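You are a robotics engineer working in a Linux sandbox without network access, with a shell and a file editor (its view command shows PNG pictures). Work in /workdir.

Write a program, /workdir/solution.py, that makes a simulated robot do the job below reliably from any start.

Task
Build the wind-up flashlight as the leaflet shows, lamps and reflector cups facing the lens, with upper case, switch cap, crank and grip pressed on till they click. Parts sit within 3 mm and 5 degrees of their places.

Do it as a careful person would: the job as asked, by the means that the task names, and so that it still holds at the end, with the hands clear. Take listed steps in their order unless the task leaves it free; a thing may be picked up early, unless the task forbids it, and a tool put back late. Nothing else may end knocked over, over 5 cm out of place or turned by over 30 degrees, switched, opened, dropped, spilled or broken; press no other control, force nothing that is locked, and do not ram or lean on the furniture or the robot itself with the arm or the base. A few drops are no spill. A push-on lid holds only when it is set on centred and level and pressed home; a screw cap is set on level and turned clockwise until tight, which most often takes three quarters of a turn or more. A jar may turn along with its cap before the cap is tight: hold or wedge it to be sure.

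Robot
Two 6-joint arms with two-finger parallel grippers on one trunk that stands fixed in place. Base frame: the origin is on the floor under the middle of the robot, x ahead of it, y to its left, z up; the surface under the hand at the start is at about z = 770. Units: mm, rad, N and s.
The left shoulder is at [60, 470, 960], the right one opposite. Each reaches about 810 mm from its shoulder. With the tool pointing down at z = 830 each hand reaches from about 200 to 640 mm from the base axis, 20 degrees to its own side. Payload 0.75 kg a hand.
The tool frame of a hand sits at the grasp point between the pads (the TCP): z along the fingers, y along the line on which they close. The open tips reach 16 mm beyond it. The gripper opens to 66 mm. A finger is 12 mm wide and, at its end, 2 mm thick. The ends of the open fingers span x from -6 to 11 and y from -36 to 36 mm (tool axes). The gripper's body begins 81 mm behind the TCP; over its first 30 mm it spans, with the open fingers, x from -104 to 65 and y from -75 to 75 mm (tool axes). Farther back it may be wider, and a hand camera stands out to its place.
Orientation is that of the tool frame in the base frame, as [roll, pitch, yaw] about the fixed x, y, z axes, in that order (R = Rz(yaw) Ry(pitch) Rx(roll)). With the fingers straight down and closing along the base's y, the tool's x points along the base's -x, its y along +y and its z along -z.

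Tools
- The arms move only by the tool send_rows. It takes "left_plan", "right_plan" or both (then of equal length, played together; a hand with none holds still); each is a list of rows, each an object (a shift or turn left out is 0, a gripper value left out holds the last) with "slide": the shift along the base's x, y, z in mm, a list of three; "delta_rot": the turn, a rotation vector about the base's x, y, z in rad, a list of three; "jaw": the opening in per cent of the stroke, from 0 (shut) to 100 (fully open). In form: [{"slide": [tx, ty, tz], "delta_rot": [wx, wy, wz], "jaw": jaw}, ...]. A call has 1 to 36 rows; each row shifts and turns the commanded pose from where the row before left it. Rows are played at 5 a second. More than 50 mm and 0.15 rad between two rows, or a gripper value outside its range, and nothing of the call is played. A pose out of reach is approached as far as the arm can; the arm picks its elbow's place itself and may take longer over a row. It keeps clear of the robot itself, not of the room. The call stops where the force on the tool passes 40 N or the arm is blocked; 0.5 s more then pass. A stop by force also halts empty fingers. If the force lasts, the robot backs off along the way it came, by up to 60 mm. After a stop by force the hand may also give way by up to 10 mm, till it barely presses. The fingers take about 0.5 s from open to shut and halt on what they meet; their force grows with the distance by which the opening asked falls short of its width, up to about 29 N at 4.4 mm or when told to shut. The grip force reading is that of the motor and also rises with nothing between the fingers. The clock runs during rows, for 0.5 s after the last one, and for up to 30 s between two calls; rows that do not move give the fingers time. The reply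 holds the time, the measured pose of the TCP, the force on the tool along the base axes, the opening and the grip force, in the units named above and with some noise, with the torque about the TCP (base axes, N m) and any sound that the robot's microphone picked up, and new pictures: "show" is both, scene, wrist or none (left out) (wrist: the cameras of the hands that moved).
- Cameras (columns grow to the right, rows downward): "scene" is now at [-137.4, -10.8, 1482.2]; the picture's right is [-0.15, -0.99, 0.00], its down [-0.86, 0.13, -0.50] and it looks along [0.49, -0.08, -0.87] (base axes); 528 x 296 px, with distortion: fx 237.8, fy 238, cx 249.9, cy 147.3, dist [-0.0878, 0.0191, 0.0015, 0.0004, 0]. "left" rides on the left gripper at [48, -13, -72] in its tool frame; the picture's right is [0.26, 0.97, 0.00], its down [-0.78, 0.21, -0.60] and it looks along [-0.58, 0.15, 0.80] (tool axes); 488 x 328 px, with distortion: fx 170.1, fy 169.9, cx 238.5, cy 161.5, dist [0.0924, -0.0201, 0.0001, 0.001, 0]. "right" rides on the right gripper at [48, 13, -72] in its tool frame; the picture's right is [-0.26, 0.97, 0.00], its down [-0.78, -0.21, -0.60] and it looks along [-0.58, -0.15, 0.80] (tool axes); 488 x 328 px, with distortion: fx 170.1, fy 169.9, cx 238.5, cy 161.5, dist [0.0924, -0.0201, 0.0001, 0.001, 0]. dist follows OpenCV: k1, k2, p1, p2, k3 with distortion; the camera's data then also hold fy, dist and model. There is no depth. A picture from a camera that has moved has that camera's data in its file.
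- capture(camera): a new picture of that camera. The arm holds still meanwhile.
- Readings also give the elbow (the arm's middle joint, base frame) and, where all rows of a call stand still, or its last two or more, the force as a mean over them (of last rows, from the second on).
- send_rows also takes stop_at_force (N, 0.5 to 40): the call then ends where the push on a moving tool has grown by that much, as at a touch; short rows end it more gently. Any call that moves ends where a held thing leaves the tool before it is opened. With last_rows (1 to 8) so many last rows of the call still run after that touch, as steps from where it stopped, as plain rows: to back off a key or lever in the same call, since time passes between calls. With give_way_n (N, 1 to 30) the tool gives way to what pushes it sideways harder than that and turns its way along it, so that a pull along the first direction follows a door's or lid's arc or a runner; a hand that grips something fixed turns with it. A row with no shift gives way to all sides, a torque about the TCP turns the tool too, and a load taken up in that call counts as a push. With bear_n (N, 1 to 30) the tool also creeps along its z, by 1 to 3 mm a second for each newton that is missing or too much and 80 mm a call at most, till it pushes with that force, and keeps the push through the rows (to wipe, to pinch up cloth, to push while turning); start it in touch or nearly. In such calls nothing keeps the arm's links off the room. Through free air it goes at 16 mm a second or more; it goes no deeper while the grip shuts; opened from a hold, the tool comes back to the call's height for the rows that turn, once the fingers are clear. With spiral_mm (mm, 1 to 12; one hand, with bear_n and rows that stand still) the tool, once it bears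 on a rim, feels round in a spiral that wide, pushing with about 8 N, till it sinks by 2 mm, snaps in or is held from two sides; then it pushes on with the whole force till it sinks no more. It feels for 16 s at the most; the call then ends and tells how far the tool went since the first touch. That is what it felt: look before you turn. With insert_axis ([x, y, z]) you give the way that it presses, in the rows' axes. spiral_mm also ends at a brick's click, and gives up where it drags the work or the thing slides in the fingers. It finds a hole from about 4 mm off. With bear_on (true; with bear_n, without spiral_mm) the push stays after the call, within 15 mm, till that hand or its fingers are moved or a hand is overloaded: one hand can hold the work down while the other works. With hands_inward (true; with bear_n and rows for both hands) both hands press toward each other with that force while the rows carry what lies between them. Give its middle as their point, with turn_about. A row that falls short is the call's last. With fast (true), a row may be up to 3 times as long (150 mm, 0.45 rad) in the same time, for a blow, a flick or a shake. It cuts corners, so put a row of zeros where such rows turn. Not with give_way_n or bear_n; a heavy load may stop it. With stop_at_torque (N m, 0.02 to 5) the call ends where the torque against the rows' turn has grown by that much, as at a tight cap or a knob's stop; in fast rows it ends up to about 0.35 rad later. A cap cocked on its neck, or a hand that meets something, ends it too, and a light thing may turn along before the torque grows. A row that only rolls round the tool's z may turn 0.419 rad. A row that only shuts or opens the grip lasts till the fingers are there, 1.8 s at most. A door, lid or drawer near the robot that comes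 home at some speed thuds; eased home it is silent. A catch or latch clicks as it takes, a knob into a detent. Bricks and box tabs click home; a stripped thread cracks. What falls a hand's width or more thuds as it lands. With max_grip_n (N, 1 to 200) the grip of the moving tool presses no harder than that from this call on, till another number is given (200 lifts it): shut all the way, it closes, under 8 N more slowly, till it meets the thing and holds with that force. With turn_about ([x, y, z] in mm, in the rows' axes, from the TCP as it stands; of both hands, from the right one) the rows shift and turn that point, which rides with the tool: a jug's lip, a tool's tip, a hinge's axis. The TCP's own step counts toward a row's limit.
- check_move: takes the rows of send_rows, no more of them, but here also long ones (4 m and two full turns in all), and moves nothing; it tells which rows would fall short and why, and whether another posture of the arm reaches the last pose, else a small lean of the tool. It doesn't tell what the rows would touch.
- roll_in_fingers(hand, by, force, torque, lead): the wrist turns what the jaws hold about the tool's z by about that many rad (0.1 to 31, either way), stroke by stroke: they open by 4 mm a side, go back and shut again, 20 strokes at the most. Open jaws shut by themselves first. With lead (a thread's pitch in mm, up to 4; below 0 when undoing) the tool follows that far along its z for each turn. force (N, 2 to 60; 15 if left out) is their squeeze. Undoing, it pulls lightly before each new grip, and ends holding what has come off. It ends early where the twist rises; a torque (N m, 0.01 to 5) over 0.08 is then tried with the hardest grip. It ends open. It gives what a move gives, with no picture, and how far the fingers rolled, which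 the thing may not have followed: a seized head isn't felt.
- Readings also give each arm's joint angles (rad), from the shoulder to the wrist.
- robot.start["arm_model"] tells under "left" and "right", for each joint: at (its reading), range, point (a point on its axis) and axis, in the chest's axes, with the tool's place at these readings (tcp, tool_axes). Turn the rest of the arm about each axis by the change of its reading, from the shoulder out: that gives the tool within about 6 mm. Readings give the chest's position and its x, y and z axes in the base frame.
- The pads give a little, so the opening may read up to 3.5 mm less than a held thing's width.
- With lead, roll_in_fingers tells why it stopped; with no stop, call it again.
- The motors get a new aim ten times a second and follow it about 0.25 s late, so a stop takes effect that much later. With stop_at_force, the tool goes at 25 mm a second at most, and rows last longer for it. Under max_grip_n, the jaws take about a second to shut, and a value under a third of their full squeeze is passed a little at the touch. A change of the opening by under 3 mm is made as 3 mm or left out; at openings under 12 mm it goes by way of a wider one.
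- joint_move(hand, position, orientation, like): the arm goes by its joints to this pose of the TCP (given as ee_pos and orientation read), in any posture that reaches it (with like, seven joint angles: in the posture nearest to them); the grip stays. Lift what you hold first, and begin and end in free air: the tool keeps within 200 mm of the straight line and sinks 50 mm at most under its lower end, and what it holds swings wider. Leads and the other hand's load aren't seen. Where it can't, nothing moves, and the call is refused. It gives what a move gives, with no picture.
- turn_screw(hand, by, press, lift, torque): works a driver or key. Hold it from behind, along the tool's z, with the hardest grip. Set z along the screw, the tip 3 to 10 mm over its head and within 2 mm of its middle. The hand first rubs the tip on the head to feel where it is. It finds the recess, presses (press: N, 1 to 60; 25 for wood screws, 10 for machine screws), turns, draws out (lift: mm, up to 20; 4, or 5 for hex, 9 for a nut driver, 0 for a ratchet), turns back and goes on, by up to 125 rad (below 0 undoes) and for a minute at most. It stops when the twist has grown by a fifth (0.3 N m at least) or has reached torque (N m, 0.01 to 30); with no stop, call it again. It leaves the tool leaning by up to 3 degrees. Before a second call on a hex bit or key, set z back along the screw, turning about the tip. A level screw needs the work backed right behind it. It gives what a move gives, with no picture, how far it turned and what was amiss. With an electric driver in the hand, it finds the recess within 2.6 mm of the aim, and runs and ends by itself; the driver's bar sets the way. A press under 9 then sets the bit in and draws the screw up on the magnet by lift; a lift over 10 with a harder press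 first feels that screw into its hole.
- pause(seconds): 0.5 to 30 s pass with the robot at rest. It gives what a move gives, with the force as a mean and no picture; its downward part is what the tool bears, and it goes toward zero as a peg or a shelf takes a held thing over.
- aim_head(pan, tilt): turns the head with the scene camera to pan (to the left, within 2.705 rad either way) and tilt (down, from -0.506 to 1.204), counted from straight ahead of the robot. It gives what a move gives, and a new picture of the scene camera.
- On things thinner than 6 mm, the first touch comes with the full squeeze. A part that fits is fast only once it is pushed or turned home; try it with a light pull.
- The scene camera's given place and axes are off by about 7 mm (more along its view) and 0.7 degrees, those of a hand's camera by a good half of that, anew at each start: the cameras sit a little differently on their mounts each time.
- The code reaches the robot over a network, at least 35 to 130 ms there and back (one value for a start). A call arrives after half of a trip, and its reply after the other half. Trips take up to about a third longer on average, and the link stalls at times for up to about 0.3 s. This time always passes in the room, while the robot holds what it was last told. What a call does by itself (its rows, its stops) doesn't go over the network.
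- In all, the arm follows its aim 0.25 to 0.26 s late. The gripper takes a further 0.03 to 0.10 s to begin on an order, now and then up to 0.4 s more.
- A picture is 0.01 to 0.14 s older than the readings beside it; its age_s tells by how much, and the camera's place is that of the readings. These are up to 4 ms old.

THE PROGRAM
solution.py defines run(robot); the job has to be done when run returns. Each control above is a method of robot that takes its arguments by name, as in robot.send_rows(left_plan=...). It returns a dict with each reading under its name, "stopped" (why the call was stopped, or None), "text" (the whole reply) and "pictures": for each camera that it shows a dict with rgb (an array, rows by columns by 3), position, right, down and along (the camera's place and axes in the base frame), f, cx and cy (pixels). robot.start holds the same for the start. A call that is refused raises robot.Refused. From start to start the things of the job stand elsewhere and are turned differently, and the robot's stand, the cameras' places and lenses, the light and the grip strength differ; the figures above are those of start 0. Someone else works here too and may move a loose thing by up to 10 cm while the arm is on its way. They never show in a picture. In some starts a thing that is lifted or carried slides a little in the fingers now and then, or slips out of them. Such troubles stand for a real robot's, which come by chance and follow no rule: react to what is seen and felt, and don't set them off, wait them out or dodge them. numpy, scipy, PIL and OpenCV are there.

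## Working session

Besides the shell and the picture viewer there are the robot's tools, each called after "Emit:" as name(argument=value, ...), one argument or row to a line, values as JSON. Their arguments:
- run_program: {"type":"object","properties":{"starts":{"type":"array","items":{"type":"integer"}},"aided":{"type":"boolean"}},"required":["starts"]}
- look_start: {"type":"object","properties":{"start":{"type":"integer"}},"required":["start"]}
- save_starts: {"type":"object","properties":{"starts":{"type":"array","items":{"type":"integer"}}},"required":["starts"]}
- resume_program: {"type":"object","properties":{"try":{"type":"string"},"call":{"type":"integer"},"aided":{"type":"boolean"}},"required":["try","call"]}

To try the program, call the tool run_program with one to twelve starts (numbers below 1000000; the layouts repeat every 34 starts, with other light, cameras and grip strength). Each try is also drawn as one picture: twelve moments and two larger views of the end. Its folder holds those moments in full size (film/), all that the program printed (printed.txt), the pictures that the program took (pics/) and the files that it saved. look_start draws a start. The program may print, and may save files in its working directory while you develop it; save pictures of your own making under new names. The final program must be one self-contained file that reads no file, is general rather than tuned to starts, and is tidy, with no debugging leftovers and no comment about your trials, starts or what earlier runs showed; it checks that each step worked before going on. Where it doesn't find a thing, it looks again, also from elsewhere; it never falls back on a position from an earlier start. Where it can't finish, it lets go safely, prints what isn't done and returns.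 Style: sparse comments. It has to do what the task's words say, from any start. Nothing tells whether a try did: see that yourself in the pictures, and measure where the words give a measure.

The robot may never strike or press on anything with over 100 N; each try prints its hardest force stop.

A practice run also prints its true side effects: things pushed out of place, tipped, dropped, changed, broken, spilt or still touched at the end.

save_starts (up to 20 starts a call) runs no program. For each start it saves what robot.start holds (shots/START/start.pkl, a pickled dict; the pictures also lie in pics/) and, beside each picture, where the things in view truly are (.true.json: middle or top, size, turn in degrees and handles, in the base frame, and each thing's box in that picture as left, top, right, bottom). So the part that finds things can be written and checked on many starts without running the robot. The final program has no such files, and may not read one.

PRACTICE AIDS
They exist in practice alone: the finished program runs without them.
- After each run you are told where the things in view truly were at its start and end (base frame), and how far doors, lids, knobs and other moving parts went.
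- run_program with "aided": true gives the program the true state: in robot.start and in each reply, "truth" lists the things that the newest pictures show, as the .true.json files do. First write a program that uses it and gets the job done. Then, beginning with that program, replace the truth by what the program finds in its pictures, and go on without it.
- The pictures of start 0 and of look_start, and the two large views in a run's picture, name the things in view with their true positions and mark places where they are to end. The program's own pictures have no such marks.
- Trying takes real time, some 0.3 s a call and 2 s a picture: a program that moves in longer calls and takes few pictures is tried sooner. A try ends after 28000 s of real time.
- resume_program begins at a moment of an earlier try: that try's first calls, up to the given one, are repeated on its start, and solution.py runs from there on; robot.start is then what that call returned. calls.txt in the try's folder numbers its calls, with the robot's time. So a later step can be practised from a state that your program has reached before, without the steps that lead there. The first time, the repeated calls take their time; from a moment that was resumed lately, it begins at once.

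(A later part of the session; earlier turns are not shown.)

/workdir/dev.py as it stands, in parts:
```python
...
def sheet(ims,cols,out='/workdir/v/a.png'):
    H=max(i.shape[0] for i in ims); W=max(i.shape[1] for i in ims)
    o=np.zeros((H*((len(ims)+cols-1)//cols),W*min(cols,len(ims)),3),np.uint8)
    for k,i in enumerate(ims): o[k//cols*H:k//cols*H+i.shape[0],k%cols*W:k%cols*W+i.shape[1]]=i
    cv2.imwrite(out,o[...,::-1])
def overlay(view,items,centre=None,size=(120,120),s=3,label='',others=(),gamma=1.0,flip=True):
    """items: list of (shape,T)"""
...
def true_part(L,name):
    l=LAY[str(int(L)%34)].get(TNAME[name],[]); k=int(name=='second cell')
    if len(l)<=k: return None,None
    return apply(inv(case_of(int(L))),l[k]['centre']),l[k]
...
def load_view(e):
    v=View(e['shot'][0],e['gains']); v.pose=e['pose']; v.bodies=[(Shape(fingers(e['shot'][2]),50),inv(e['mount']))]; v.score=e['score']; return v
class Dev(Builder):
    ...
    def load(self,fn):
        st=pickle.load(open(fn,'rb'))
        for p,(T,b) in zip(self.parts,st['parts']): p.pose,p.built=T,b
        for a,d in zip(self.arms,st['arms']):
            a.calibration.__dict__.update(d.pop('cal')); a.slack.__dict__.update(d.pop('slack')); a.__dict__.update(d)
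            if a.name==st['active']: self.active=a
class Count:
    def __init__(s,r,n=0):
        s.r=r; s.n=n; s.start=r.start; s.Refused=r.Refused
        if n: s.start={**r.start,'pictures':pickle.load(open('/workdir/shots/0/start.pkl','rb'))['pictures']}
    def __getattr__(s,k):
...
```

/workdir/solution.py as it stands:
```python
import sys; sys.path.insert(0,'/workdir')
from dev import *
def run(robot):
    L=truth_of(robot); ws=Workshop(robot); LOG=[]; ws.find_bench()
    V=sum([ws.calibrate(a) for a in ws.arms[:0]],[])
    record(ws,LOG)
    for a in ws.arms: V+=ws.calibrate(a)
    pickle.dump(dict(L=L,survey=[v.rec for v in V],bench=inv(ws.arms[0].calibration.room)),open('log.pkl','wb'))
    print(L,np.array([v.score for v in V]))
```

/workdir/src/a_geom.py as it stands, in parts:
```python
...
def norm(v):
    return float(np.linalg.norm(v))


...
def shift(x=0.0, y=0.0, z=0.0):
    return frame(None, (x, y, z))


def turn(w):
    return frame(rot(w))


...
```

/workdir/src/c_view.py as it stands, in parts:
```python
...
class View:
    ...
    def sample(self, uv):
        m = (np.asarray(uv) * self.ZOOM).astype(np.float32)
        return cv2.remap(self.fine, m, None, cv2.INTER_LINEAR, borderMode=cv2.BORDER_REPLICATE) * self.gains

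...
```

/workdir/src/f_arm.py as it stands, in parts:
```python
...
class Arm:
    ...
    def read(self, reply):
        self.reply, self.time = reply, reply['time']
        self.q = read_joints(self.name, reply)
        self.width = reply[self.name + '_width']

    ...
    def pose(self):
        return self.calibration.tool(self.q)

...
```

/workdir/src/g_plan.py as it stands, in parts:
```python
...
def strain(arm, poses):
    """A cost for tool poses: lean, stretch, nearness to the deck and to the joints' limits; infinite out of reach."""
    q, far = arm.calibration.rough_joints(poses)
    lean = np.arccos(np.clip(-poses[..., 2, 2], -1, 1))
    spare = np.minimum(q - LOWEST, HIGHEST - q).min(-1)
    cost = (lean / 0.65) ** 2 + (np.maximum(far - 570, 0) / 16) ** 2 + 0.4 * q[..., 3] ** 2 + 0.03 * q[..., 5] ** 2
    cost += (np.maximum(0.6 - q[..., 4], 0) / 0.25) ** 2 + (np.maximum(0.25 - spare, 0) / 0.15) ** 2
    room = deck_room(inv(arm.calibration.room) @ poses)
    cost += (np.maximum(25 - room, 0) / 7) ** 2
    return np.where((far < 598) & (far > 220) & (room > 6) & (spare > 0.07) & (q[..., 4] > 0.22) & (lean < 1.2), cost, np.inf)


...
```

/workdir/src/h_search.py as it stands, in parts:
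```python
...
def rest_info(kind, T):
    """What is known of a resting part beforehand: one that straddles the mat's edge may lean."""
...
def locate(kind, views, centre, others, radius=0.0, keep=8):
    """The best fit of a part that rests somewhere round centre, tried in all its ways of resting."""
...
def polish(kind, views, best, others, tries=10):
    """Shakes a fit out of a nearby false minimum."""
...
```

```bash
cd /workdir; python - <<'E'
import pickle
s=pickle.load(open('shots/0/start.pkl','rb'))
m=s['arm_model']['right']
print([ (j['range']) for j in m['joints']] if 'joints' in m else m)
s=open('src/g_plan.py').read()
s=s.replace("""    cost += (np.maximum(25 - room, 0) / 7) ** 2
""","""    cost += (np.maximum(25 - room, 0) / 7) ** 2 + (np.maximum(0.07 - spare, 0) / 0.015) ** 2
""").replace("(spare > 0.07)","(spare > 0.01)")
open('src/g_plan.py','w').write(s)
E
OMP_NUM_THREADS=1 python t20.py 29,7; cat runs/023_start0/solution.py runs/021_start0/solution.py xp.py | head -150
```

```text
{'at': [1.07495, 0.40369, 0.0, 0.98751, -0.00105, 1.76575, 1.07041], 'range': [[-3.05433, 3.05433], [-1.81514, 1.22173], [0.0, 0.0], [0.03491, 3.10669], [-3.05433, 3.05433], [-1.8326, 2.19911], [-3.05433, 3.05433]], 'point': [[60.0, -470.0, -48.0], [60.0, -470.0, 0.0], [60.0, -470.0, 0.0], [142.1, -318.2, 252.5], [235.7, -145.1, 288.2], [282.5, -58.5, 306.1], [281.9, -60.0, 201.4]], 'axis': [[0.0, 0.0, 1.0], [-0.8796, 0.4757, 0.0], [0.0, 0.0, 0.0], [-0.8796, 0.4757, 0.0], [0.4681, 0.8654, 0.1787], [-0.8795, 0.4759, -0.001], [-0.0064, -0.014, -0.9999]], 'slides': [False, False, False, False, False, False, False], 'tcp': [281.3, -61.3, 106.4], 'tool_axes': [[-1.0, -0.0036, 0.0057], [-0.0037, 0.9999, -0.0139], [-0.0056, -0.014, -0.9999]]}
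29 dyna:L15/15w9=0.8 firs:L30/30=3.5 seco:L30/30=3.0 smal:L15/15w12=0.7 midd:L10/23w12=0.6 driv:L30/30w9=1.5 lamp:R53/53w3=12.9^ refl:L52/53w48=10.3^ lens:R45/45w3=10.0^ uppe:L22/23=4.0 swit:L30/30=2.5 cran:L45/46w4=16.7>L39/30w18 grip:R30/60=7.7 3s
7 dyna:L23/23w9=1.9 firs:L45/45=5.2 smal:L30/30w12=1.5 midd:L30/30w12=2.4 driv:L38/38w9=2.3 refl:R38/53w48=7.4 uppe:L37/38=4.8 cran:R37/54w4=16.1>R36/45w18 grip:L38/53=4.3 2s
import sys; sys.path.insert(0,'/workdir')
from dev import *
import traceback
def tr(arm,names=('winding crank','switch cap','crank grip','drive gear','middle gear')):
    for t in arm.reply.get('truth',[]):
        c=apply(inv(case_of(0)),t['centre'])
        if t['name'] in names and norm(c)<100: print('      T',t['name'],c,'yaw',t['yaw']+90,'tilt',t['tilt'],np.array(t['foot_top_z'])-779)
def load(arm,point,force,rows=3):
    J=arm.calibration.tool(arm.q,apply(arm.pose,point))[1][:3,:6]
    more=force-arm.reply[arm.name+'_contact_force'][2]
    now=arm.slack.lead.mean(1); lead=now-J[2]*more/arm.STIFFNESS
    arm.aim(arm.q+np.r_[np.linspace(now,lead,rows+1),[lead]*2],free=False)
class X(Dev):
    def check(s,arm,part):
        views=s.close_views(arm,part.centre,3); tr(arm)
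        fit=hunt(views,part.kind.shape,part.pose,spread([1,1,3],3),s.scenery(part),4)
        s.note(part,'seated',fit,views[0],gap(fit.T,part.seat)); return fit.T
    def insert(s,arm,part,H,T,width):
        kind=part.kind; tip=apply(inv(T),part.seat[:3,3]); crank=s.parts[10]
        s.go(arm,shift(z=kind.entry+18)@T@inv(H),None,s.terrain(),apply(H,kind.shape.points[::5]))
        H=s.in_hand(arm,part,H); s.hover(arm,shift(z=kind.entry+8)@T@inv(H),0.6); H=s.in_hand(arm,part,H,True)
        v=s.look(arm,[(kind.shape,H)]); f=hunt([v],CRANK.shape,crank.pose,spread(.5,[1,1,2]),s.scenery(crank)); s.note(crank,'crank',f,v,gap(f.T,crank.pose)); tr(arm)
        point,goal=apply(H,tip),apply(f.T,[-52.5,0,22])
        arm.settle(point,goal+EZ*2.2,0.3,8)
        for z in -1,-3,-5,-7,-9,-11,-13:
            arm.step(point,goal+EZ*z+EX*min(0,z+4)*.2,free=False); s.note(part,'down',None,None,apply(arm.pose,point)-goal,arm)
        arm.shot(False); tr(arm)
        lead=arm.slack.lead.mean(1)
        for f in 6,10,14,18,22,26,30:
            load(arm,point,f); s.note(part,'push %d'%f,None,None,apply(arm.pose,point)-goal,arm); snap='snap' in arm.reply['text']
            arm.shot(False); tr(arm,('winding crank','crank grip'))
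            if snap or 'snap' in arm.reply['text']: break
        for _ in range(5):
            F=arm.reply[arm.name+'_contact_force'][2]
            if F<5: break
            load(arm,point,F*.5); s.note(part,'relaxed',None,None,apply(arm.pose,point)-goal,arm)
        s.save('snapped',s.robot.n)
        arm.shot(False); tr(arm)
        level=np.array([18.6-52.5,0,43.3+13.7]); st=apply(arm.pose,point); T0=arm.pose
        T1=frame(align(T0[:3,:3]@H[:3,:3]@inv(T)[:3,:3]@part.seat[:3,2],EZ)@T0[:3,:3]); T1[:3,3]=level-T1[:3,:3]@point
        arm.line(T1,free=False); arm.settle(point,level,.5); s.note(part,'level',None,None,apply(arm.pose,point)-level,arm); arm.shot(False); tr(arm)
        for z in -1,-2,-3:
            arm.step(point,level+[z*.6,0,z],free=False)
        s.note(part,'lowered',None,None,apply(arm.pose,point)-level,arm); arm.shot(False); tr(arm)
        arm.grip(min(width+6,66)); arm.shot(False); tr(arm); st=apply(arm.pose,PAD)
        for z in 3,7,12,18: arm.step(PAD,st+EZ*z)
        part.pose=T; s.robot.pause(seconds=10); arm.shot(); tr(arm)
def run(robot):
    robot=Count(robot,717); ws=X(robot); ws.load('/workdir/runs/021_start0/s11.pkl')
    try:
        p=ws.parts[12]; p.seat=ws.parts[10].pose@shift(-52.5,0,13.7)
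        ws.inspect(p,p.centre); ws.build(p); ws.save('s13',robot.n)
        ws.check(ws.active,ws.parts[10])
    except Exception: traceback.print_exc(file=sys.stdout)
import sys; sys.path.insert(0,'/workdir')
from dev import *
import traceback
LOG=[]
def wrench(arm): return np.r_[arm.reply[arm.name+'_contact_force'],np.array(arm.reply[arm.name+'_moment'])*1e3]
def felt_lead(arm): return -chain(arm.side,arm.q)[1].T@wrench(arm)/arm.STIFFNESS
_send=Arm.send
def send(s,steps,ordered=np.zeros(6),jaw=None,free=True,**o):
    _send(s,steps,ordered,jaw,free,**o)
    LOG.append(dict(arm=s.name,q=s.q,lead=s.slack.lead.mean(1),sd=s.slack.lead.std(1),w=wrench(s),free=free,steps=np.array(steps),ordered=ordered,t=s.time,text=s.reply['text'],o=o))
Arm.send=send
def tr(arm,names=('upper case','winding crank','switch cap','crank grip','lower case','drive gear')):
    for t in arm.reply.get('truth',[]):
        if t['name'] in names: print('      T',t['name'],apply(inv(case_of(0)),t['centre']),'yaw',t['yaw']+90,'tilt',t['tilt'],np.array(t['foot_top_z'])-779)
def load(arm,point,force,rows=3):
    J=arm.calibration.tool(arm.q,apply(arm.pose,point))[1][:3,:6]
    lead=J.T@force/arm.STIFFNESS; lead+=np.clip(3*lead,-arm.slack.BAND,arm.slack.BAND)
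    now=arm.slack.lead.mean(1); now[1:3]=felt_lead(arm)[1:3]; arm.slack.lead[:]=now[:,None]
    arm.aim(arm.q+np.r_[np.linspace(now,lead,rows+1),[lead]*2],free=False)
class X(Dev):
    def press(s,arm,part,top,forces):
        s.use(arm); ter=s.terrain()
        T=LOOKOUTS.copy(); T[:,:3,3]=top+EZ*8-T[:,:3,:3]@PAD
        T,c=cheapest(T,strain(arm,T)+.2*np.abs(arm.calibration.rough_joints(T)[0]-arm.q).max(1),lambda T:ter.crowding(T,0))
        print('press lean',angle(T[:3,2],-EZ)/DEG,c)
        s.go(arm,shift(z=15)@T,0,ter); s.look(arm); s.hover(arm,T); s.look(arm)
        tips=np.array([[-4.4,0,16],[5.3,0,16]]); w=np.exp(-apply(T,tips)[:,2]/0.7+apply(T,tips)[:,2].min()/.7); point=w@tips/w.sum()
        arm.settle(point,top+EZ*3); s.lower(arm,point,top,-8)
        for f in forces:
            load(arm,point,-EZ*f); s.note(part,'press %d'%f,None,None,apply(arm.pose,point)-top,arm)
            if 'snap' in arm.reply['text'] or arm.reply['stopped']: break
        load(arm,point,np.zeros(3)); s.note(part,'relaxed',None,None,apply(arm.pose,point)-top,arm)
        st=apply(arm.pose,PAD)
        for z in 3,8,15: arm.step(PAD,st+EZ*z)
    def check(s,arm,part):
        views=s.close_views(arm,part.centre,3); tr(arm)
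        fit=hunt(views,part.kind.shape,part.pose,spread([1,1,3],3),s.scenery(part),4)
        s.note(part,'seated',fit,views[0],gap(fit.T,part.seat)); return fit.T
    def insert(s,arm,part,H,T,width):
        kind=part.kind; tip=apply(inv(T),part.seat[:3,3])
        s.go(arm,shift(z=kind.entry+18)@T@inv(H),None,s.terrain(),apply(H,kind.shape.points[::5]))
        H=s.in_hand(arm,part,H); s.hover(arm,shift(z=kind.entry+6)@T@inv(H),0.6); H=s.in_hand(arm,part,H,True)
        point,goal=apply(H,tip),part.seat[:3,3]
        arm.settle(point,goal+EZ*(kind.entry+2.2),0.3,8)
        h=s.lower(arm,point,goal,0); s.note(part,'stalled',None,None,apply(arm.pose,point)-goal,arm)
        arm.shot(False); tr(arm)
        if h>kind.entry-3:
            arm.send(np.zeros((2,6)),free=False,bear_n=4,spiral_mm=3,insert_axis=[0,0,-1])
            s.note(part,'spiral',None,None,apply(arm.pose,point)-goal,arm); print(arm.reply['stopped'])
            arm.shot(False); tr(arm)
        load(arm,point,-EZ*3); s.note(part,'push 3',None,None,apply(arm.pose,point)-goal,arm)
        load(arm,point,np.zeros(3)); s.note(part,'relaxed',None,None,apply(arm.pose,point)-goal,arm)
        s.let_go(arm,min(width+SEAT_PLAY+0.5,66)); part.pose=T
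        part.pose=s.check(arm,part)
        top={'upper case':(0,0,19.2),'crank':(0,0,14.4),'switch cap':(0,0,9),'grip':(0,0,18)}[part.name]
        s.press(arm,part,apply(part.pose,top),(4,8,12,16,20,24,28))
        part.pose=s.check(arm,part)
def run(robot):
    robot=Count(robot,513); ws=X(robot); ws.load('/workdir/runs/019_start0/s9.pkl')
    try:
      for k in 9,10:
        p=ws.parts[k]; ws.inspect(p,p.centre); ws.build(p); ws.save('s%d'%(k+1),robot.n)
    except Exception: traceback.print_exc(file=sys.stdout)
    pickle.dump(LOG,open('log.pkl','wb'))
# experiment helpers (development only)
import glob,pickle,sys,time
sys.path.insert(0,'/workdir')
from dev import *
BENCH=Shape(fixtures()+lower_case(),3.0); TOP=Shape([box((-900,900),(-300,600),(-40,-MAT_THICK),TABLE)],1000)
def tool(yaw,lean=0,az=0): return rot(np.array([np.sin(az),-np.cos(az),0])*lean)@rot(EZ*yaw)@DOWN
def ok(a,T,lim=585):
    q,far=a.calibration.rough_joints(T); return far<lim and (q>LOWEST+.05).all() and (q<HIGHEST-.05).all()
def park(a): a.travel(frame(tool(0),[300,-430*a.side,1000]),900)
def bench_fit(a,pic,q,width,B,others=(),tries=4):
    T,S=a.calibration.expect(q,B[:3,3]); v=a.view(pic,q,width)
    f=hunt([v],BENCH,B,np.linalg.inv(S),[(TOP,B)]+list(others),tries)
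    T2=B@inv(f.T)@T
    if f.score>.15: a.calibration.learn(q,B[:3,3],T2,np.linalg.inv(f.info))
    v.pose=T2@a.mount; v.score=f.score; v.jump=gap(T2,T)
    return v
def eye(a,target,dist,yaws=(0,),mount=None,off=12):
    best=None
    C=frame(np.array([[.26*-a.side,.97,0],[-.78,-.21*a.side,-.6],[-.58,-.15*a.side,.8]]).T,[45,13*a.side,-71])
    ray=unit(rot(EY*-(36+off)*DEG)@EZ+[0,-.15*a.side,0]); P=C[:3,3]+dist*ray
    for lean in np.arange(0,50,5)*DEG:
      for yaw in yaws:
        az=np.arctan2(target[1]+470*a.side,target[0]-60)
        R=rot(np.array([np.sin(az),-np.cos(az),0])*lean)@rot(EZ*yaw)@rot(EY*25*DEG)@DOWN; T=frame(R,target-R@P)
        if ok(a,T): return T
def boot(robot,hands=('left','right')):
    A={h:Arm(robot,h) for h in('left','right')}
    tr={t['name']:t for t in robot.start.get('truth',[])}
    for a in A.values(): park(a)
    global LAYOUT
    LAYOUT=min(LAY,key=lambda k:sum(min([norm(np.array(t['centre'])-u['centre']) for u in LAY[k].get(n,[])]+[99]) for n,t in tr.items())); B=case_of(int(LAYOUT)); robot.layout=LAY[LAYOUT]
    for h in hands:
```

```bash
cd /workdir; grep -v -E "before|near|shut|saved|inspect" runs/019_start0/printed.txt | cut -c1-210 | head -112; cat runs/023_start0/printed.txt | grep -v "  T " | cut -c1-200
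```

```text
dynamo left cost 0.5 w 8.6 lean 1/0 True
   grasp miss 0.4,-0.0,0.2,-0.0,-0.8,-0.4
   in hand 0.19 -0.0,0.0,-0.0,-0.0,-0.1,0.0
   in hand 0.16 0.0,0.0,0.0,-0.0,0.0,0.0
   turn -0.8,-2.4,7.0,-0.2,0.3,0.3
   lower -0.1,-0.7,4.5 0.3,-0.4,2.1 0.8,0.6,1.3 0.3,0.5,0.3
   relaxed -0.1,-0.1,0.5 w5.3 F-1,2,-0 
   seated 0.28 -0.2,0.2,-0.1,-1.3,-0.7,-0.0
first cell left cost 0.6 w 15 lean 8/8 True
   grasp miss -0.1,-0.2,0.6,0.1,-0.4,0.7
   in hand 0.16 -0.1,0.0,-0.0,-0.0,-0.0,0.0
   in hand 0.17 -0.0,0.0,-0.0,-0.0,-0.0,0.0
   turn -0.2,-1.0,11.4,-0.1,0.1,0.2
   lower 1.3,-0.5,6.1 1.6,0.1,4.6 1.8,0.2,4.7 1.6,0.3,4.7
   spiral 0.2,1.6,-0.3 w13.6 F-2,2,4 the left tool went since the first touch: [1.5, 1.7, -5.0] | stopped in row 2 (left hand): it sank and bears again, or is held from two sides; the commanded pose is now th
   relaxed 0.6,1.4,0.0 w13.6 F0,-0,-4 
   seated 0.16 -0.2,0.3,-0.4,-0.7,-0.5,0.0
second cell left cost 0.5 w 15 lean 0/0 True
   grasp miss -0.2,-0.3,-0.3,-0.2,-0.2,0.0
   in hand 0.16 -0.1,0.0,-0.0,0.0,0.1,-0.0
   in hand 0.21 -0.0,0.0,-0.0,0.0,0.0,-0.0
   turn -1.4,-1.3,6.8,-0.2,0.0,0.2
   lower 0.3,0.4,4.5 0.9,0.7,1.6 0.9,0.8,1.6 0.8,0.8,0.9 0.8,0.7,0.7 0.8,0.7,0.7
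   relaxed 0.9,0.7,2.0 w13.3 F-5,7,-1 
   seated 0.20 0.0,0.1,0.1,-0.2,0.3,0.0
small gear left cost 0.0 w 11.6 lean 0/0 True
   grasp miss 0.1,-0.3,-0.4,-0.3,-0.4,0.1
   in hand 0.28 0.1,0.0,-0.1,-0.0,0.3,-0.0
   in hand 0.26 -0.0,0.0,-0.0,-0.0,0.1,0.0
   turn -1.8,-0.9,11.1,-0.1,0.3,-0.0
   lower 0.3,-0.4,7.4 0.1,0.1,6.0 0.4,0.3,4.2 0.1,0.0,2.0 0.1,0.1,0.9 0.4,0.2,1.0 0.8,0.5,1.1
   push 4 0.7,0.6,1.0 w9.4 F0,-0,11 
   push 8 0.5,0.7,1.0 w9.4 F2,-2,18 
   relaxed 0.8,0.4,0.9 w9.4 F2,-1,2 
   seated 0.41 0.7,0.6,0.6,-0.1,-0.2,0.0
middle gear left cost 0.2 w 11.6 lean 8/8 True
   grasp miss 0.0,-0.3,-0.4,0.5,0.1,0.2
   in hand 0.22 0.1,0.0,-0.0,-0.0,0.1,0.0
   in hand 0.21 0.0,0.0,-0.0,-0.0,0.0,0.0
   turn -1.0,-0.2,12.0,-0.1,-0.1,0.2
   lower 0.7,0.5,8.5 0.6,0.4,7.6 0.6,0.4,6.8 0.0,-0.0,4.4 0.5,0.3,3.7 0.3,0.2,2.9 0.5,0.4,2.1 0.4,0.3,1.9 0.3,0.3,1.7
   push 4 -0.4,-0.3,-0.6 w9.6 F-1,0,6 
   push 8 -0.6,-0.3,-0.6 w9.6 F1,-1,13 
   relaxed -0.4,-0.6,-0.6 w9.6 F-2,1,-1 
   seated 0.35 -0.0,0.0,-0.1,0.8,-0.0,0.0
drive gear left cost 0.0 w 9.0 lean 0/0 True
   grasp miss 0.0,0.2,-0.7,-0.5,1.5,0.4
   in hand 0.14 -0.0,0.0,0.0,-0.0,-0.1,0.0
   in hand 0.15 -0.0,0.0,-0.0,0.0,0.0,0.0
   turn -1.0,-0.6,12.0,-0.3,0.3,0.0
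   lower 0.3,0.9,9.9 -0.2,0.2,7.9 0.3,0.6,7.0 0.4,0.8,6.8 0.3,0.3,6.1 0.2,0.3,4.2 -0.4,-0.3,1.1 -0.5,-0.1,-0.3
   relaxed -1.1,-1.1,-0.5 w9.0 F0,1,0 
   seated 0.19 -0.4,0.2,0.9,-0.5,-0.4,-0.0
lamp board right cost 0.7 w 3.0 lean 15/15 True
   grasp miss -0.1,0.2,0.8,0.7,0.3,-0.4
   in hand 0.13 0.0,-0.0,-0.0,0.0,0.0,-0.0
   in hand 0.14 0.0,-0.0,-0.0,-0.0,0.0,-0.0
   turn 2.9,1.1,16.7,-0.3,-0.3,-0.1
   lower 0.1,0.4,14.3 0.2,0.2,12.2 -0.2,0.4,10.4 0.2,0.4,8.6 0.2,0.4,6.8 -0.1,-0.7,3.4 -0.1,-0.6,1.5 -0.5,-0.4,0.6 -0.4,-0.3,0.6 -0.5,-0.3,0.6
   relaxed -0.7,-0.1,0.7 w1.9 F3,5,0 
   seated 0.14 -0.4,-0.1,1.1,0.3,-0.7,0.1
reflector right cost 12.6 w 48 lean 29/60 False
   grasp miss -1.2,-0.8,0.7,0.4,-1.2,-0.8
   in hand 0.52 0.5,-0.5,-0.1,0.4,0.2,-0.8
   lower 0.2,0.2,0.5 -0.1,0.6,0.5 -0.1,0.7,0.5
reflector right cost 0.9 w 48 lean 7/8 True
   grasp miss -0.1,-0.3,-0.1,1.1,-0.2,0.4
   in hand 0.27 0.3,0.1,0.2,-0.2,-0.7,0.2
   in hand 0.25 0.0,0.0,0.0,-0.0,-0.1,0.1
   turn 0.9,-0.3,17.3,-0.1,-0.5,0.0
   lower -0.5,0.4,17.2 -0.6,0.5,17.2
   spiral -1.8,0.8,3.5 w46.9 F-3,-4,0 the right tool went since the first touch: [0.3, 1.5, -13.8] | stopped in row 2 (right hand): it sank and bears again, or is held from two sides; the commanded pose is now 
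   push 4 -1.8,1.0,3.4 w46.9 F1,2,3 
   push 8 -0.5,0.4,3.3 w46.9 F-0,2,6 
   relaxed -2.0,1.8,5.9 w46.9 F6,6,-2 
   seated 0.22 -0.6,0.8,1.5,-0.8,-0.4,0.5
lens right cost 2.8 w 48.0 lean 7/8 True
   grasp miss 0.0,-0.1,-0.2,0.7,-0.4,-0.1
   in hand 0.52 -0.3,-0.1,-0.1,0.1,-0.3,-0.1
   in hand 0.61 0.1,-0.0,0.0,0.0,0.1,-0.0
   turn 3.4,-0.3,17.0,-0.3,0.0,0.2
   lower -0.0,0.6,17.0 -0.1,0.7,17.0
   spiral -0.8,1.2,9.3 w46.9 F-5,-5,-0 the right tool went since the first touch: [0.4, 0.9, -7.5] | stopped in row 2 (right hand): it sank and bears again, or is held from two sides; the commanded pose is now 
   push 4 1.2,0.8,9.5 w46.9 F-4,-5,-0 
   push 8 1.1,1.4,8.7 w46.9 F7,10,7 
   relaxed -0.8,1.7,12.7 w46.9 F-2,-4,-3 
   seated 0.42 -0.4,0.4,1.2,-0.7,-0.2,0.6
upper case left cost 0.0 w 56 lean 0/0 True
   grasp miss 0.0,0.4,-0.5,-0.4,-0.2,-0.1
   in hand 0.35 -0.1,0.1,-0.1,-0.2,-0.0,-0.1
   in hand 0.41 -0.0,0.0,-0.0,-0.1,-0.0,-0.0
   turn 1.8,-0.2,21.9,0.3,-0.4,0.1
   lower -0.1,-0.4,16.2 0.3,0.1,15.2 0.5,0.3,14.9 0.5,0.7,14.9
   spiral 2.0,2.0,1.3 w55.0 F3,-4,4 the left tool went since the first touch: [0.7, -1.3, -13.1] | stopped in row 2 (left hand): it sank and bears again, or is held from two sides; the commanded pose is now th
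   push 4 2.0,2.0,1.3 w55.0 F5,-6,6 
   push 8 2.0,2.0,1.3 w55.0 F2,-2,8 
   push 14 2.0,2.0,1.1 w55.0 F6,-4,15 
   push 20 1.8,2.0,1.1 w55.0 F5,-5,16 
   push 26 1.5,1.8,1.0 w54.9 F8,-8,23 
   relaxed 2.4,2.5,2.6 w54.9 F4,-4,-2 
   seated 0.15 1.5,0.1,1.2,0.4,0.5,-0.1
crank right cost 10.4 w 4.0 lean 37/54 False
   grasp miss -0.3,-0.1,0.8,-0.5,-0.7,-0.2
   in hand 0.38 -0.2,-0.1,0.7,0.2,-1.6,0.1
   lower 0.3,-0.3,12.1 1.3,0.6,10.6 0.7,0.7,10.4 0.2,0.8,10.0 0.0,0.8,10.0 -0.1,0.8,10.0
crank left cost 0.2 w 17.6 lean 8/0 True
   grasp miss 0.0,-0.7,-1.2,0.8,0.4,-0.1
   in hand 0.32 0.3,-0.4,0.1,-0.1,-1.6,-1.7
   in hand 0.28 0.0,-0.0,0.0,-0.0,-0.1,-0.1
   turn 0.1,-0.6,19.9,0.3,-0.1,-0.2
   lower 0.9,0.7,14.4 0.2,0.6,12.6 0.7,0.1,11.2 0.2,-0.0,9.3 0.1,-0.3,7.4 0.0,0.3,6.4 0.1,0.6,6.1 0.2,0.6,5.8 0.4,0.7,5.8
   push 4 0.3,0.4,6.0 w17.0 F1,1,10 
   inspect 0.33
grip right cost 3.3 w 14.6 lean 38/45 True
   before 0.29 -0.0,-0.2,0.0,-0.0,0.0,-0.0
   near 0.22 -0.2,0.0,-0.0,0.0,-0.0,-0.0
   grasp miss -1.1,-0.3,0.7,1.6,0.1,1.7
   shut w14.1 F-1,-5,18 
   in hand 0.23 0.3,-0.0,0.1,0.0,-0.3,-0.0
   in hand 0.26 0.0,-0.0,0.0,-0.0,-0.0,-0.0
   crank 0.36 0.1,0.4,0.1,-0.4,0.4,0.6
   down -0.3,-0.5,-0.8 w14.1 F3,3,0 
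   down 0.1,-0.5,-2.8 w14.1 F2,2,2 
   down 0.2,0.0,-4.7 w14.1 F-1,-2,2 
   down -0.2,0.4,-6.0 w14.1 F1,1,1 
   down -0.7,-0.2,-8.2 w14.1 F1,0,2 
   down -0.8,-0.9,-9.2 w14.1 F-5,-7,2 
   down -1.5,-0.5,-10.2 w14.1 F-5,-7,2 
   push 6 -0.9,-0.7,-12.0 w14.1 F-4,-5,7 heard: snap
   relaxed -1.6,0.7,-10.9 w14.1 F-1,-2,3 
saved snapped 766
   level -0.1,0.1,0.4 w14.1 F-6,-4,2 
   lowered -0.5,2.5,-0.7 w14.1 F-1,-1,5 
saved s13 786
   seated 0.38 -1.1,0.6,3.4,1.1,-6.7,-4.1
```

```bash
cd /workdir; ls runs | tr '\n' ' '; for r in 026 027 028 029; do echo == $r; head -c 1500 runs/${r}_start0/solution.py | tail -c 900; grep -E "  T |seated|snap" runs/${r}_start0/printed.txt | tail -14 | cut -c1-160; done; ls runs/029_start0
```

```text
002_start1 004_start0 005_start0 006_start0 007_start0 008_start10 008_start24 008_start29 008_start9 009_start10 009_start24 009_start29 009_start9 010_start12 010_start7 010_start8 011_start7 012_start0 013_start0 014_start0 015_start0 016_start0 017_start0 018_start14 018_start21 018_start24 018_start32 018_start9 019_start0 020_start0 021_start0 022_start0 023_start0 024_start0 025_start0 026_start0 027_start0 028_start0 029_start0 030_start1 030_start10 030_start11 030_start12 030_start13 030_start22 030_start28 030_start29 030_start3 030_start33 030_start6 030_start8 == 026
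FFNESS
    arm.aim(arm.q+np.r_[np.linspace(now,lead,rows+1),[lead]*2],free=False)
class X(Dev):
    def insert(s,arm,part,H,T,width):
        kind=part.kind; tip=apply(inv(T),part.seat[:3,3])
        s.go(arm,shift(z=kind.entry+18)@T@inv(H),None,s.terrain(),apply(H,kind.shape.points[::5]))
        H=s.in_hand(arm,part,H); s.hover(arm,shift(z=kind.entry+8)@T@inv(H),0.6); H=s.in_hand(arm,part,H,True)
        point,goal=apply(H,tip),part.seat[:3,3]
        if kind is GRIP: goal=goal+part.seat[:3,2]*[1,1,0]*6
        arm.settle(point,goal+EZ*(kind.entry+2.5),0.3,8)
        s.lower(arm,point,goal,-3); s.note(part,'stalled',None,None,apply(arm.pose,point)-goal,arm); tr(arm,'')
        for f in 6,10,14,18,22,26:
            load(arm,point,f); s.note(part,'push %d'%f,None,None,apply(arm.pose,point)-goal,arm)
            if 'snap' in arm.reply['text']: break
        for _ in range(5):
           saved snappedgrip 688
saved snappedcrank 744
== 027
*DEG)@shift(0,0,17)
    try:
        T=lookout(left,s.terrain(),np.array([-60.,0,20]),200,(-1.2,0,1),40)[0]; s.go(left,T,66,s.terrain()); tr('first')
        H=inv(arm.pose)@shift(0,-3,0)@crank(9)
        point=apply(H,[-52.5,0,22])
        arm.line(crank(0)@inv(H),free=False); arm.settle(point,apply(crank(0),[-52.5,0,22]),.5); tr('level')
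        for a in np.linspace(1,5,7): arm.step(point,apply(crank(a),[-52.5,0,22]),(1,1,1),free=False); tr('at %.1f'%a)
        arm.grip(18); tr('open'); st=apply(arm.pose,PAD)
        for z in 3,7,12,18: arm.step(PAD,st+EZ*z)
        s.park(left); s.park(arm)
        T0=forward(1,arm.q+arm.slack.lead.mean(1)+arm.sag(arm.q))
        R=rot(EY*-50*DEG)@DOWN; T=frame(R,(280,-100,900)); d=gap(T,T0)
        r=robot.check_move(right_plan=[dict(slide=d[:3].tolist(),delta_rot=d[3:].tolist())]+[dict(slide=[0,0,-5])]*30); print({k:v for k,v in r.items() if k!='pic== 028
eg): return shift(18.6,0,26.3)@turn(EY*-deg*DEG)@shift(0,0,17)
    try:
        for wish in (1.5,0,1),(1,0,1),(2.5,0,1),(1,.5,1),(1,-.5,1):
            T=lookout(right,s.terrain(),np.array([75.,0,20]),150,wish,30)[0]; s.go(right,T,66,s.terrain())
            if tr('first'): break
        crank.pose=shift(0,0,0)@shift(18.6,0,0)@turn(EZ*-4*DEG)@shift(-18.6,0,0)@C(7); P=crank.pose@shift(-52.5,0,13.7)
        T=P@frame(rot(EY*-25*DEG)@DOWN); T[:3,3]=apply(P,[0,0,7])-T[:3,:3]@PAD
        s.go(arm,shift(z=25)@T,26,s.terrain()); s.look(arm); s.hover(arm,T); arm.grip(0); tr('held')
        H=inv(arm.pose)@crank.pose; point=apply(H,[-52.5,0,22])
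        for rep in range(2):
            arm.line(C(1)@inv(H),free=False); arm.settle(point,apply(C(1),[-52.5,0,22]),.5); tr('level')
            for a in np.linspace(2,5,4): arm.step(point,apply(C(a),[-52.5,0,22]),(1,1,1),free=False); tr('at %.1f'%a)
   == 029
FFNESS
    arm.aim(arm.q+np.r_[np.linspace(now,lead,rows+1),[lead]*2],free=False)
class X(Dev):
    def insert(s,arm,part,H,T,width):
        kind=part.kind; tip=apply(inv(T),part.seat[:3,3])
        s.go(arm,shift(z=kind.entry+18)@T@inv(H),None,s.terrain(),apply(H,kind.shape.points[::5]))
        H=s.in_hand(arm,part,H); s.hover(arm,shift(z=kind.entry+8)@T@inv(H),0.6); H=s.in_hand(arm,part,H,True)
        point,goal=apply(H,tip),part.seat[:3,3]
        if kind is GRIP: goal=goal+part.seat[:3,2]*[1,1,0]*6
        arm.settle(point,goal+EZ*(kind.entry+2.5),0.3,8)
        h=s.lower(arm,point,goal,-3); s.note(part,'stalled',None,None,apply(arm.pose,point)-goal,arm); tr(arm,'')
        if h>kind.entry-2.5:
            arm.send(np.zeros((2,6)),free=False,bear_n=4,spiral_mm=3,insert_axis=[0,0,-1]); s.note(part,'spiral',None,None,apply(arm.pose,point)-goal,arm)
            arm.slack.lead[:]=0; t   push 6 1.3,0.4,0.2 w13.8 F-1,0,9 heard: snap
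saved snappedgrip 683
   push 18 0.5,0.5,-0.7 w17.1 F0,0,18 heard: snap
saved snappedcrank 737
calls.txt
film
film.png
gripon.pkl
ov0.png
pics
printed.txt
snappedcrank.pkl
snappedgrip.pkl
solution.py
```

```bash
cd /workdir; cut -c1-190 runs/029_start0/printed.txt | tail -45; ls start0/pics; python - <<'E'
import cv2
im=cv2.imread('start0/pics/000_scene.png'); print(im.shape)
E
```

```text
grip right cost 6.4 w 14.6 lean 45/50 True
   before 0.30 -0.2,-0.2,0.0,0.0,-0.0,-0.0
   near 0.26 0.1,-0.1,0.0,0.0,-0.0,0.0
   grasp miss -0.6,-0.5,0.7,0.3,-0.7,-0.1
   shut w13.8 F2,2,4 
   in hand 0.27 0.3,-0.0,0.1,0.0,-0.2,-0.0
   in hand 0.21 0.0,0.0,0.0,-0.0,-0.0,0.0
   lower 0.1,0.6,8.4 0.1,0.3,5.5 -0.3,0.5,2.8 0.1,0.3,2.4 0.3,0.3,2.3 -0.1,0.3,2.4
   stalled -0.1,0.3,2.4 w13.8 F0,-0,-0 
  drive g [18  0 39] y-36 t0 winding [  48 -123    9] y151 t8 crank g [  73 -136   18] y6 t5 13.8
   push 6 1.3,0.4,0.2 w13.8 F-1,0,9 heard: snap
   relaxed -0.0,0.8,1.6 w13.8 F-0,0,1 
  drive g [18  0 39] y-36 t0 winding [  48 -122    9] y151 t8 crank g [  73 -136   17] y7 t7 13.8
saved snappedgrip 683
open  drive g [18  0 39] y-36 t0 winding [  48 -122    9] y151 t9 crank g [  73 -136   16] y7 t9 19.7
later  drive g [18  0 39] y-36 t0 winding [  48 -122    9] y151 t9 crank g [  73 -136   16] y7 t9 19.7
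['drive gear', 'upper case', 'switch cap', 'winding crank', 'crank grip', 'assembly board', 'lower case', 'dead battery', 'new white battery', 'dead battery', 'new white battery', 'battery s
saved gripon 691
   inspect 0.30
crank left cost 0.2 w 17.6 lean 8/0 True
   before 0.37 -0.0,-0.5,-0.0,0.0,-0.1,-0.5
   near 0.30 -0.1,0.1,0.1,0.1,0.1,-0.3
   grasp miss -0.3,-0.0,-0.7,0.1,-0.1,0.1
   shut w17.1 F1,-4,6 
   in hand 0.22 -0.0,-0.3,0.1,-0.1,-1.1,-1.4
   in hand 0.24 -0.1,-0.0,-0.0,-0.0,-0.0,-0.1
   lower 0.2,-0.2,9.8 -0.3,0.0,8.3 -0.3,0.2,8.4 -0.1,0.3,8.4
   stalled -0.1,0.3,8.4 w17.1 F-1,1,6 
  drive g [17  0 39] y-36 t1 winding [-5  1 63] y-1 t1 crank g [-33   1  75] y215 t1 17.1
   spiral -0.3,-1.7,0.6 w17.1 F0,-1,4 the left tool went since the first touch: [-2.3, 1.0, -7.9] | stopped in row 2 (left hand): it sank and bears again, or is held from two sides; the comm
  drive g [18 -1 39] y-35 t1 winding [-6 -1 55] y-1 t1 crank g [-34  -1  67] y215 t1 17.1
   lower 0.3,-0.8,0.7 0.6,-0.3,1.0
   push 6 1.1,0.7,0.8 w17.1 F-2,2,8 
   push 10 1.1,0.8,0.6 w17.1 F-7,8,8 
   push 14 1.4,1.2,0.2 w17.1 F0,0,15 
   push 18 0.5,0.5,-0.7 w17.1 F0,0,18 heard: snap
   relaxed 1.0,0.5,-0.5 w17.1 F-7,6,3 
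  drive g [20  1 39] y-35 t1 winding [-5  1 54] y-1 t1 crank g [-32   1  66] y215 t1 17.1
saved snappedcrank 737
tipped  drive g [19  1 39] y-35 t2 winding [-6  1 53] y-1 t3 crank g [-34   1  64] y215 t3 17.1
open  drive g [18  1 40] y-35 t7 winding [-8  1 51] y-1 t7 crank g [-37   1  59] y215 t7 23.0
later  drive g [18  1 40] y-35 t7 winding [-8  1 51] y-1 t7 crank g [-37   1  59] y215 t7 23.0
['drive gear', 'upper case', 'switch cap', 'winding crank', 'crank grip', 'lower case', 'assembly board', 'flashlight leaflet', 'flat battery box', 'battery tester', 'rechargeable battery bo
000_left.json
000_left.png
000_right.json
000_right.png
000_scene.json
000_scene.png
(296, 528, 3)
```

View /workdir/runs/029_start0/film.png

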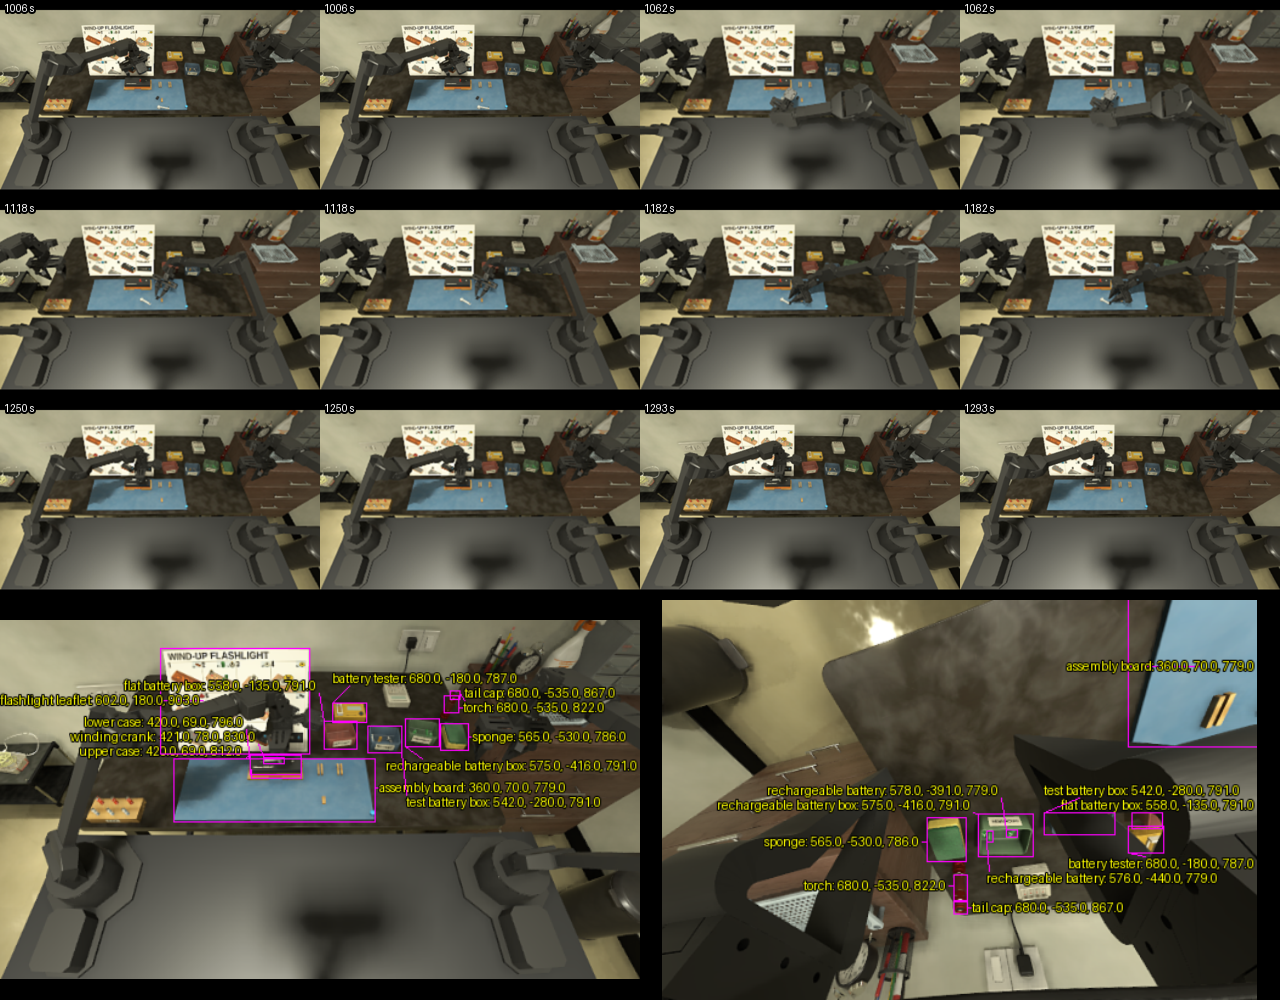

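```bash
cd /workdir
cat t32.py; cat > t36.py <<'E'
from dev import *
K={n:k for n,k,_ in STEPS}; ims=[]
for n in sys.argv[1].split(','):
  for f in sorted(glob.glob('runs/018_start*/log.pkl')):
    s=int(f.split('start')[1].split('/')[0]); D=pickle.load(open(f,'rb'))
    key=n if n in D['close'] else None
    if not key: continue
    c,t=true_part(s,n); V=[load_view(e) for e in D['close'][key]]
    for v in V[:3]:
        uv=v.see(c); w=K[n].radius*2.6*v.f/norm(v.pose[:3,3]-c)
        g=np.stack(np.meshgrid(np.arange(110),np.arange(110)),-1)*w/110+uv-w/2
        im=(255*(np.clip(v.sample(g),0,255)/255)**.6).astype(np.uint8)[::-1,::-1].copy(); cv2.putText(im,'%d t%d y%d'%(s,t['tilt'],t['yaw']),(2,10),0,.35,(255,255,0)); ims.append(im)
sheet(ims,15)
E
python t36.py "switch cap,grip,lamp board,reflector,crank"
```

```text
from dev import *
K={n:k for n,k,_ in STEPS}; N=['dynamo','first cell','small gear','middle gear','drive gear','reflector','crank','switch cap','grip','upper case']
for s in [9,24,21,14,32]:
    D=pickle.load(open(f'runs/018_start{s}/log.pkl','rb')); out=[]
    for n in N+['lamp board','lens']:
        if n not in D['close'] or not D['close'][n]: continue
        c,t=true_part(s,n); V=[load_view(e) for e in D['close'][n]]
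        r=['%s:%.0f'%(n[:3],100*locate(K[n],V,c,[(BENCH,I4),(TABLE_TOP,I4)],5).support)]
        if n in ('dynamo','small gear','middle gear','reflector','crank','grip','lens'):
            r+=['%s%.0f'%(m[0],100*locate(K[m],V,c,[(BENCH,I4),(TABLE_TOP,I4)],5,4).support) for m in ('dynamo','small gear','middle gear','reflector','crank','grip') if m!=n]
        out.append(','.join(r))
    print(s,' '.join(out),flush=True)
```

View /workdir/v/a.png

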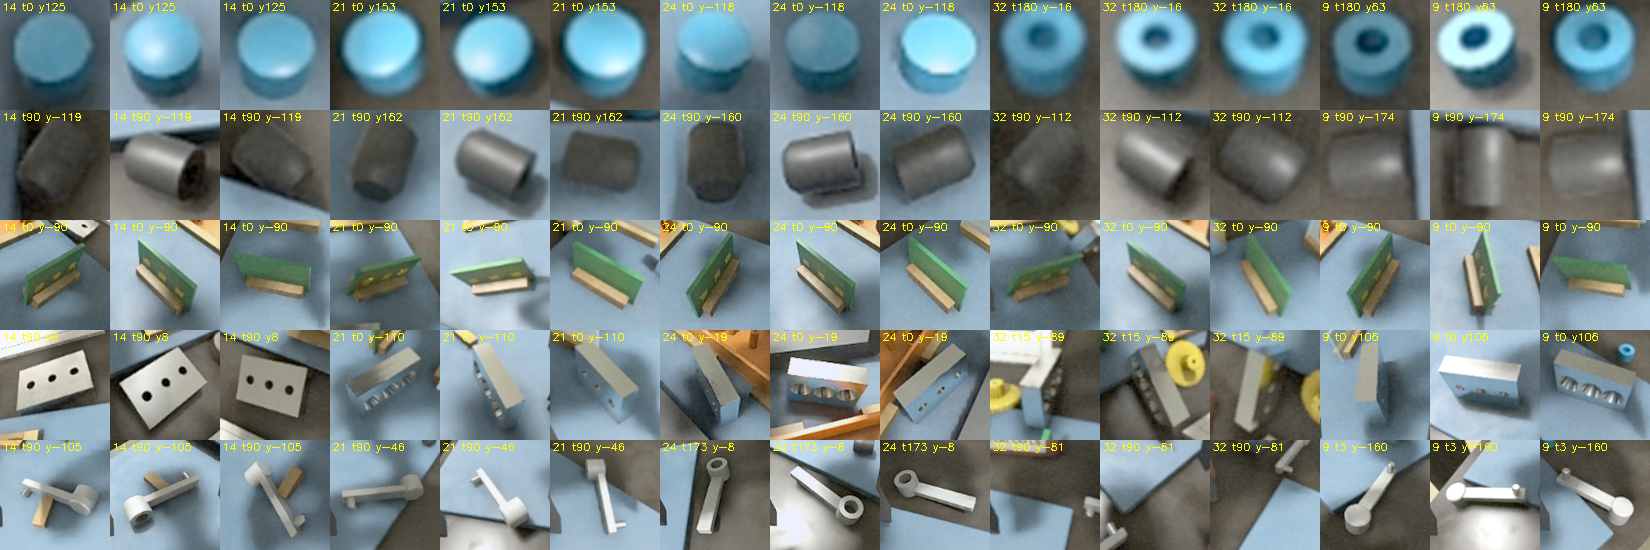

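```bash
cd /workdir; cat > t37.py <<'E'
from dev import *
ims=[]
def gk(z0,r1,hole):
    return peg(BLACK,[rod(7.3,(0,z0),BLACK),rod(r1,(z0,18),BLACK)]+[rod(2.4,(-0.05,0),HOLE)]*hole,14.6,[(9.5,0,ANY)],8.6)
KS=[GRIP,gk(15.7,5.8,1),gk(15.2,5.5,1),gk(16.2,5.5,1)]
for s in [9,24,21,14,32]:
    D=pickle.load(open(f'runs/018_start{s}/log.pkl','rb')); c,t=true_part(s,'grip'); V=[load_view(e) for e in D['close']['grip']]; O=[(BENCH,I4),(TABLE_TOP,I4)]
    f0=locate(GRIP,V,c,O,5); out=[]
    for k in KS:
        F=[]
        for fl in 0,1:
            T=f0.T@shift(*k.middle)@turn(EX*np.pi*fl)@shift(*-k.middle)
            F.append(polish(k,V,Fit(V,k.shape,T,rest_info(k,T),O,(3,2,1.5)),O))
        out.append('%.0f/%.0f(%.0f/%.0f)'%(100*F[0].support,100*F[1].support,100*F[0].score,100*F[1].score))
        if k is GRIP: ims+=[overlay(v,[(k.shape,F[0].T)],None,(34,34),5,'%d'%s,gamma=.55) for v in V[:3]]
    print(s,t['yaw']+90,np.arctan2(f0.T[1,2],f0.T[0,2])/DEG,out,len(V))
sheet(ims,9)
E
OMP_NUM_THREADS=1 python t37.py
```

```text
9 -84.0 -85.7178360750193 ['29/28(33/30)', '29/29(33/32)', '29/30(33/33)', '30/30(33/33)'] 3
24 -70.0 -72.5798586014184 ['23/18(27/22)', '24/17(28/21)', '23/18(26/21)', '24/19(28/21)'] 3
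21 252.0 -103.17686375131312 ['26/21(28/24)', '25/20(28/25)', '24/19(28/24)', '23/20(28/25)'] 3
14 -29.0 -117.08667277640038 ['31/25(31/27)', '28/26(29/30)', '26/27(29/31)', '27/27(29/31)'] 3
32 -22.0 -109.90355498337289 ['28/21(30/25)', '22/24(27/29)', '23/24(28/29)', '22/26(28/30)'] 3
```

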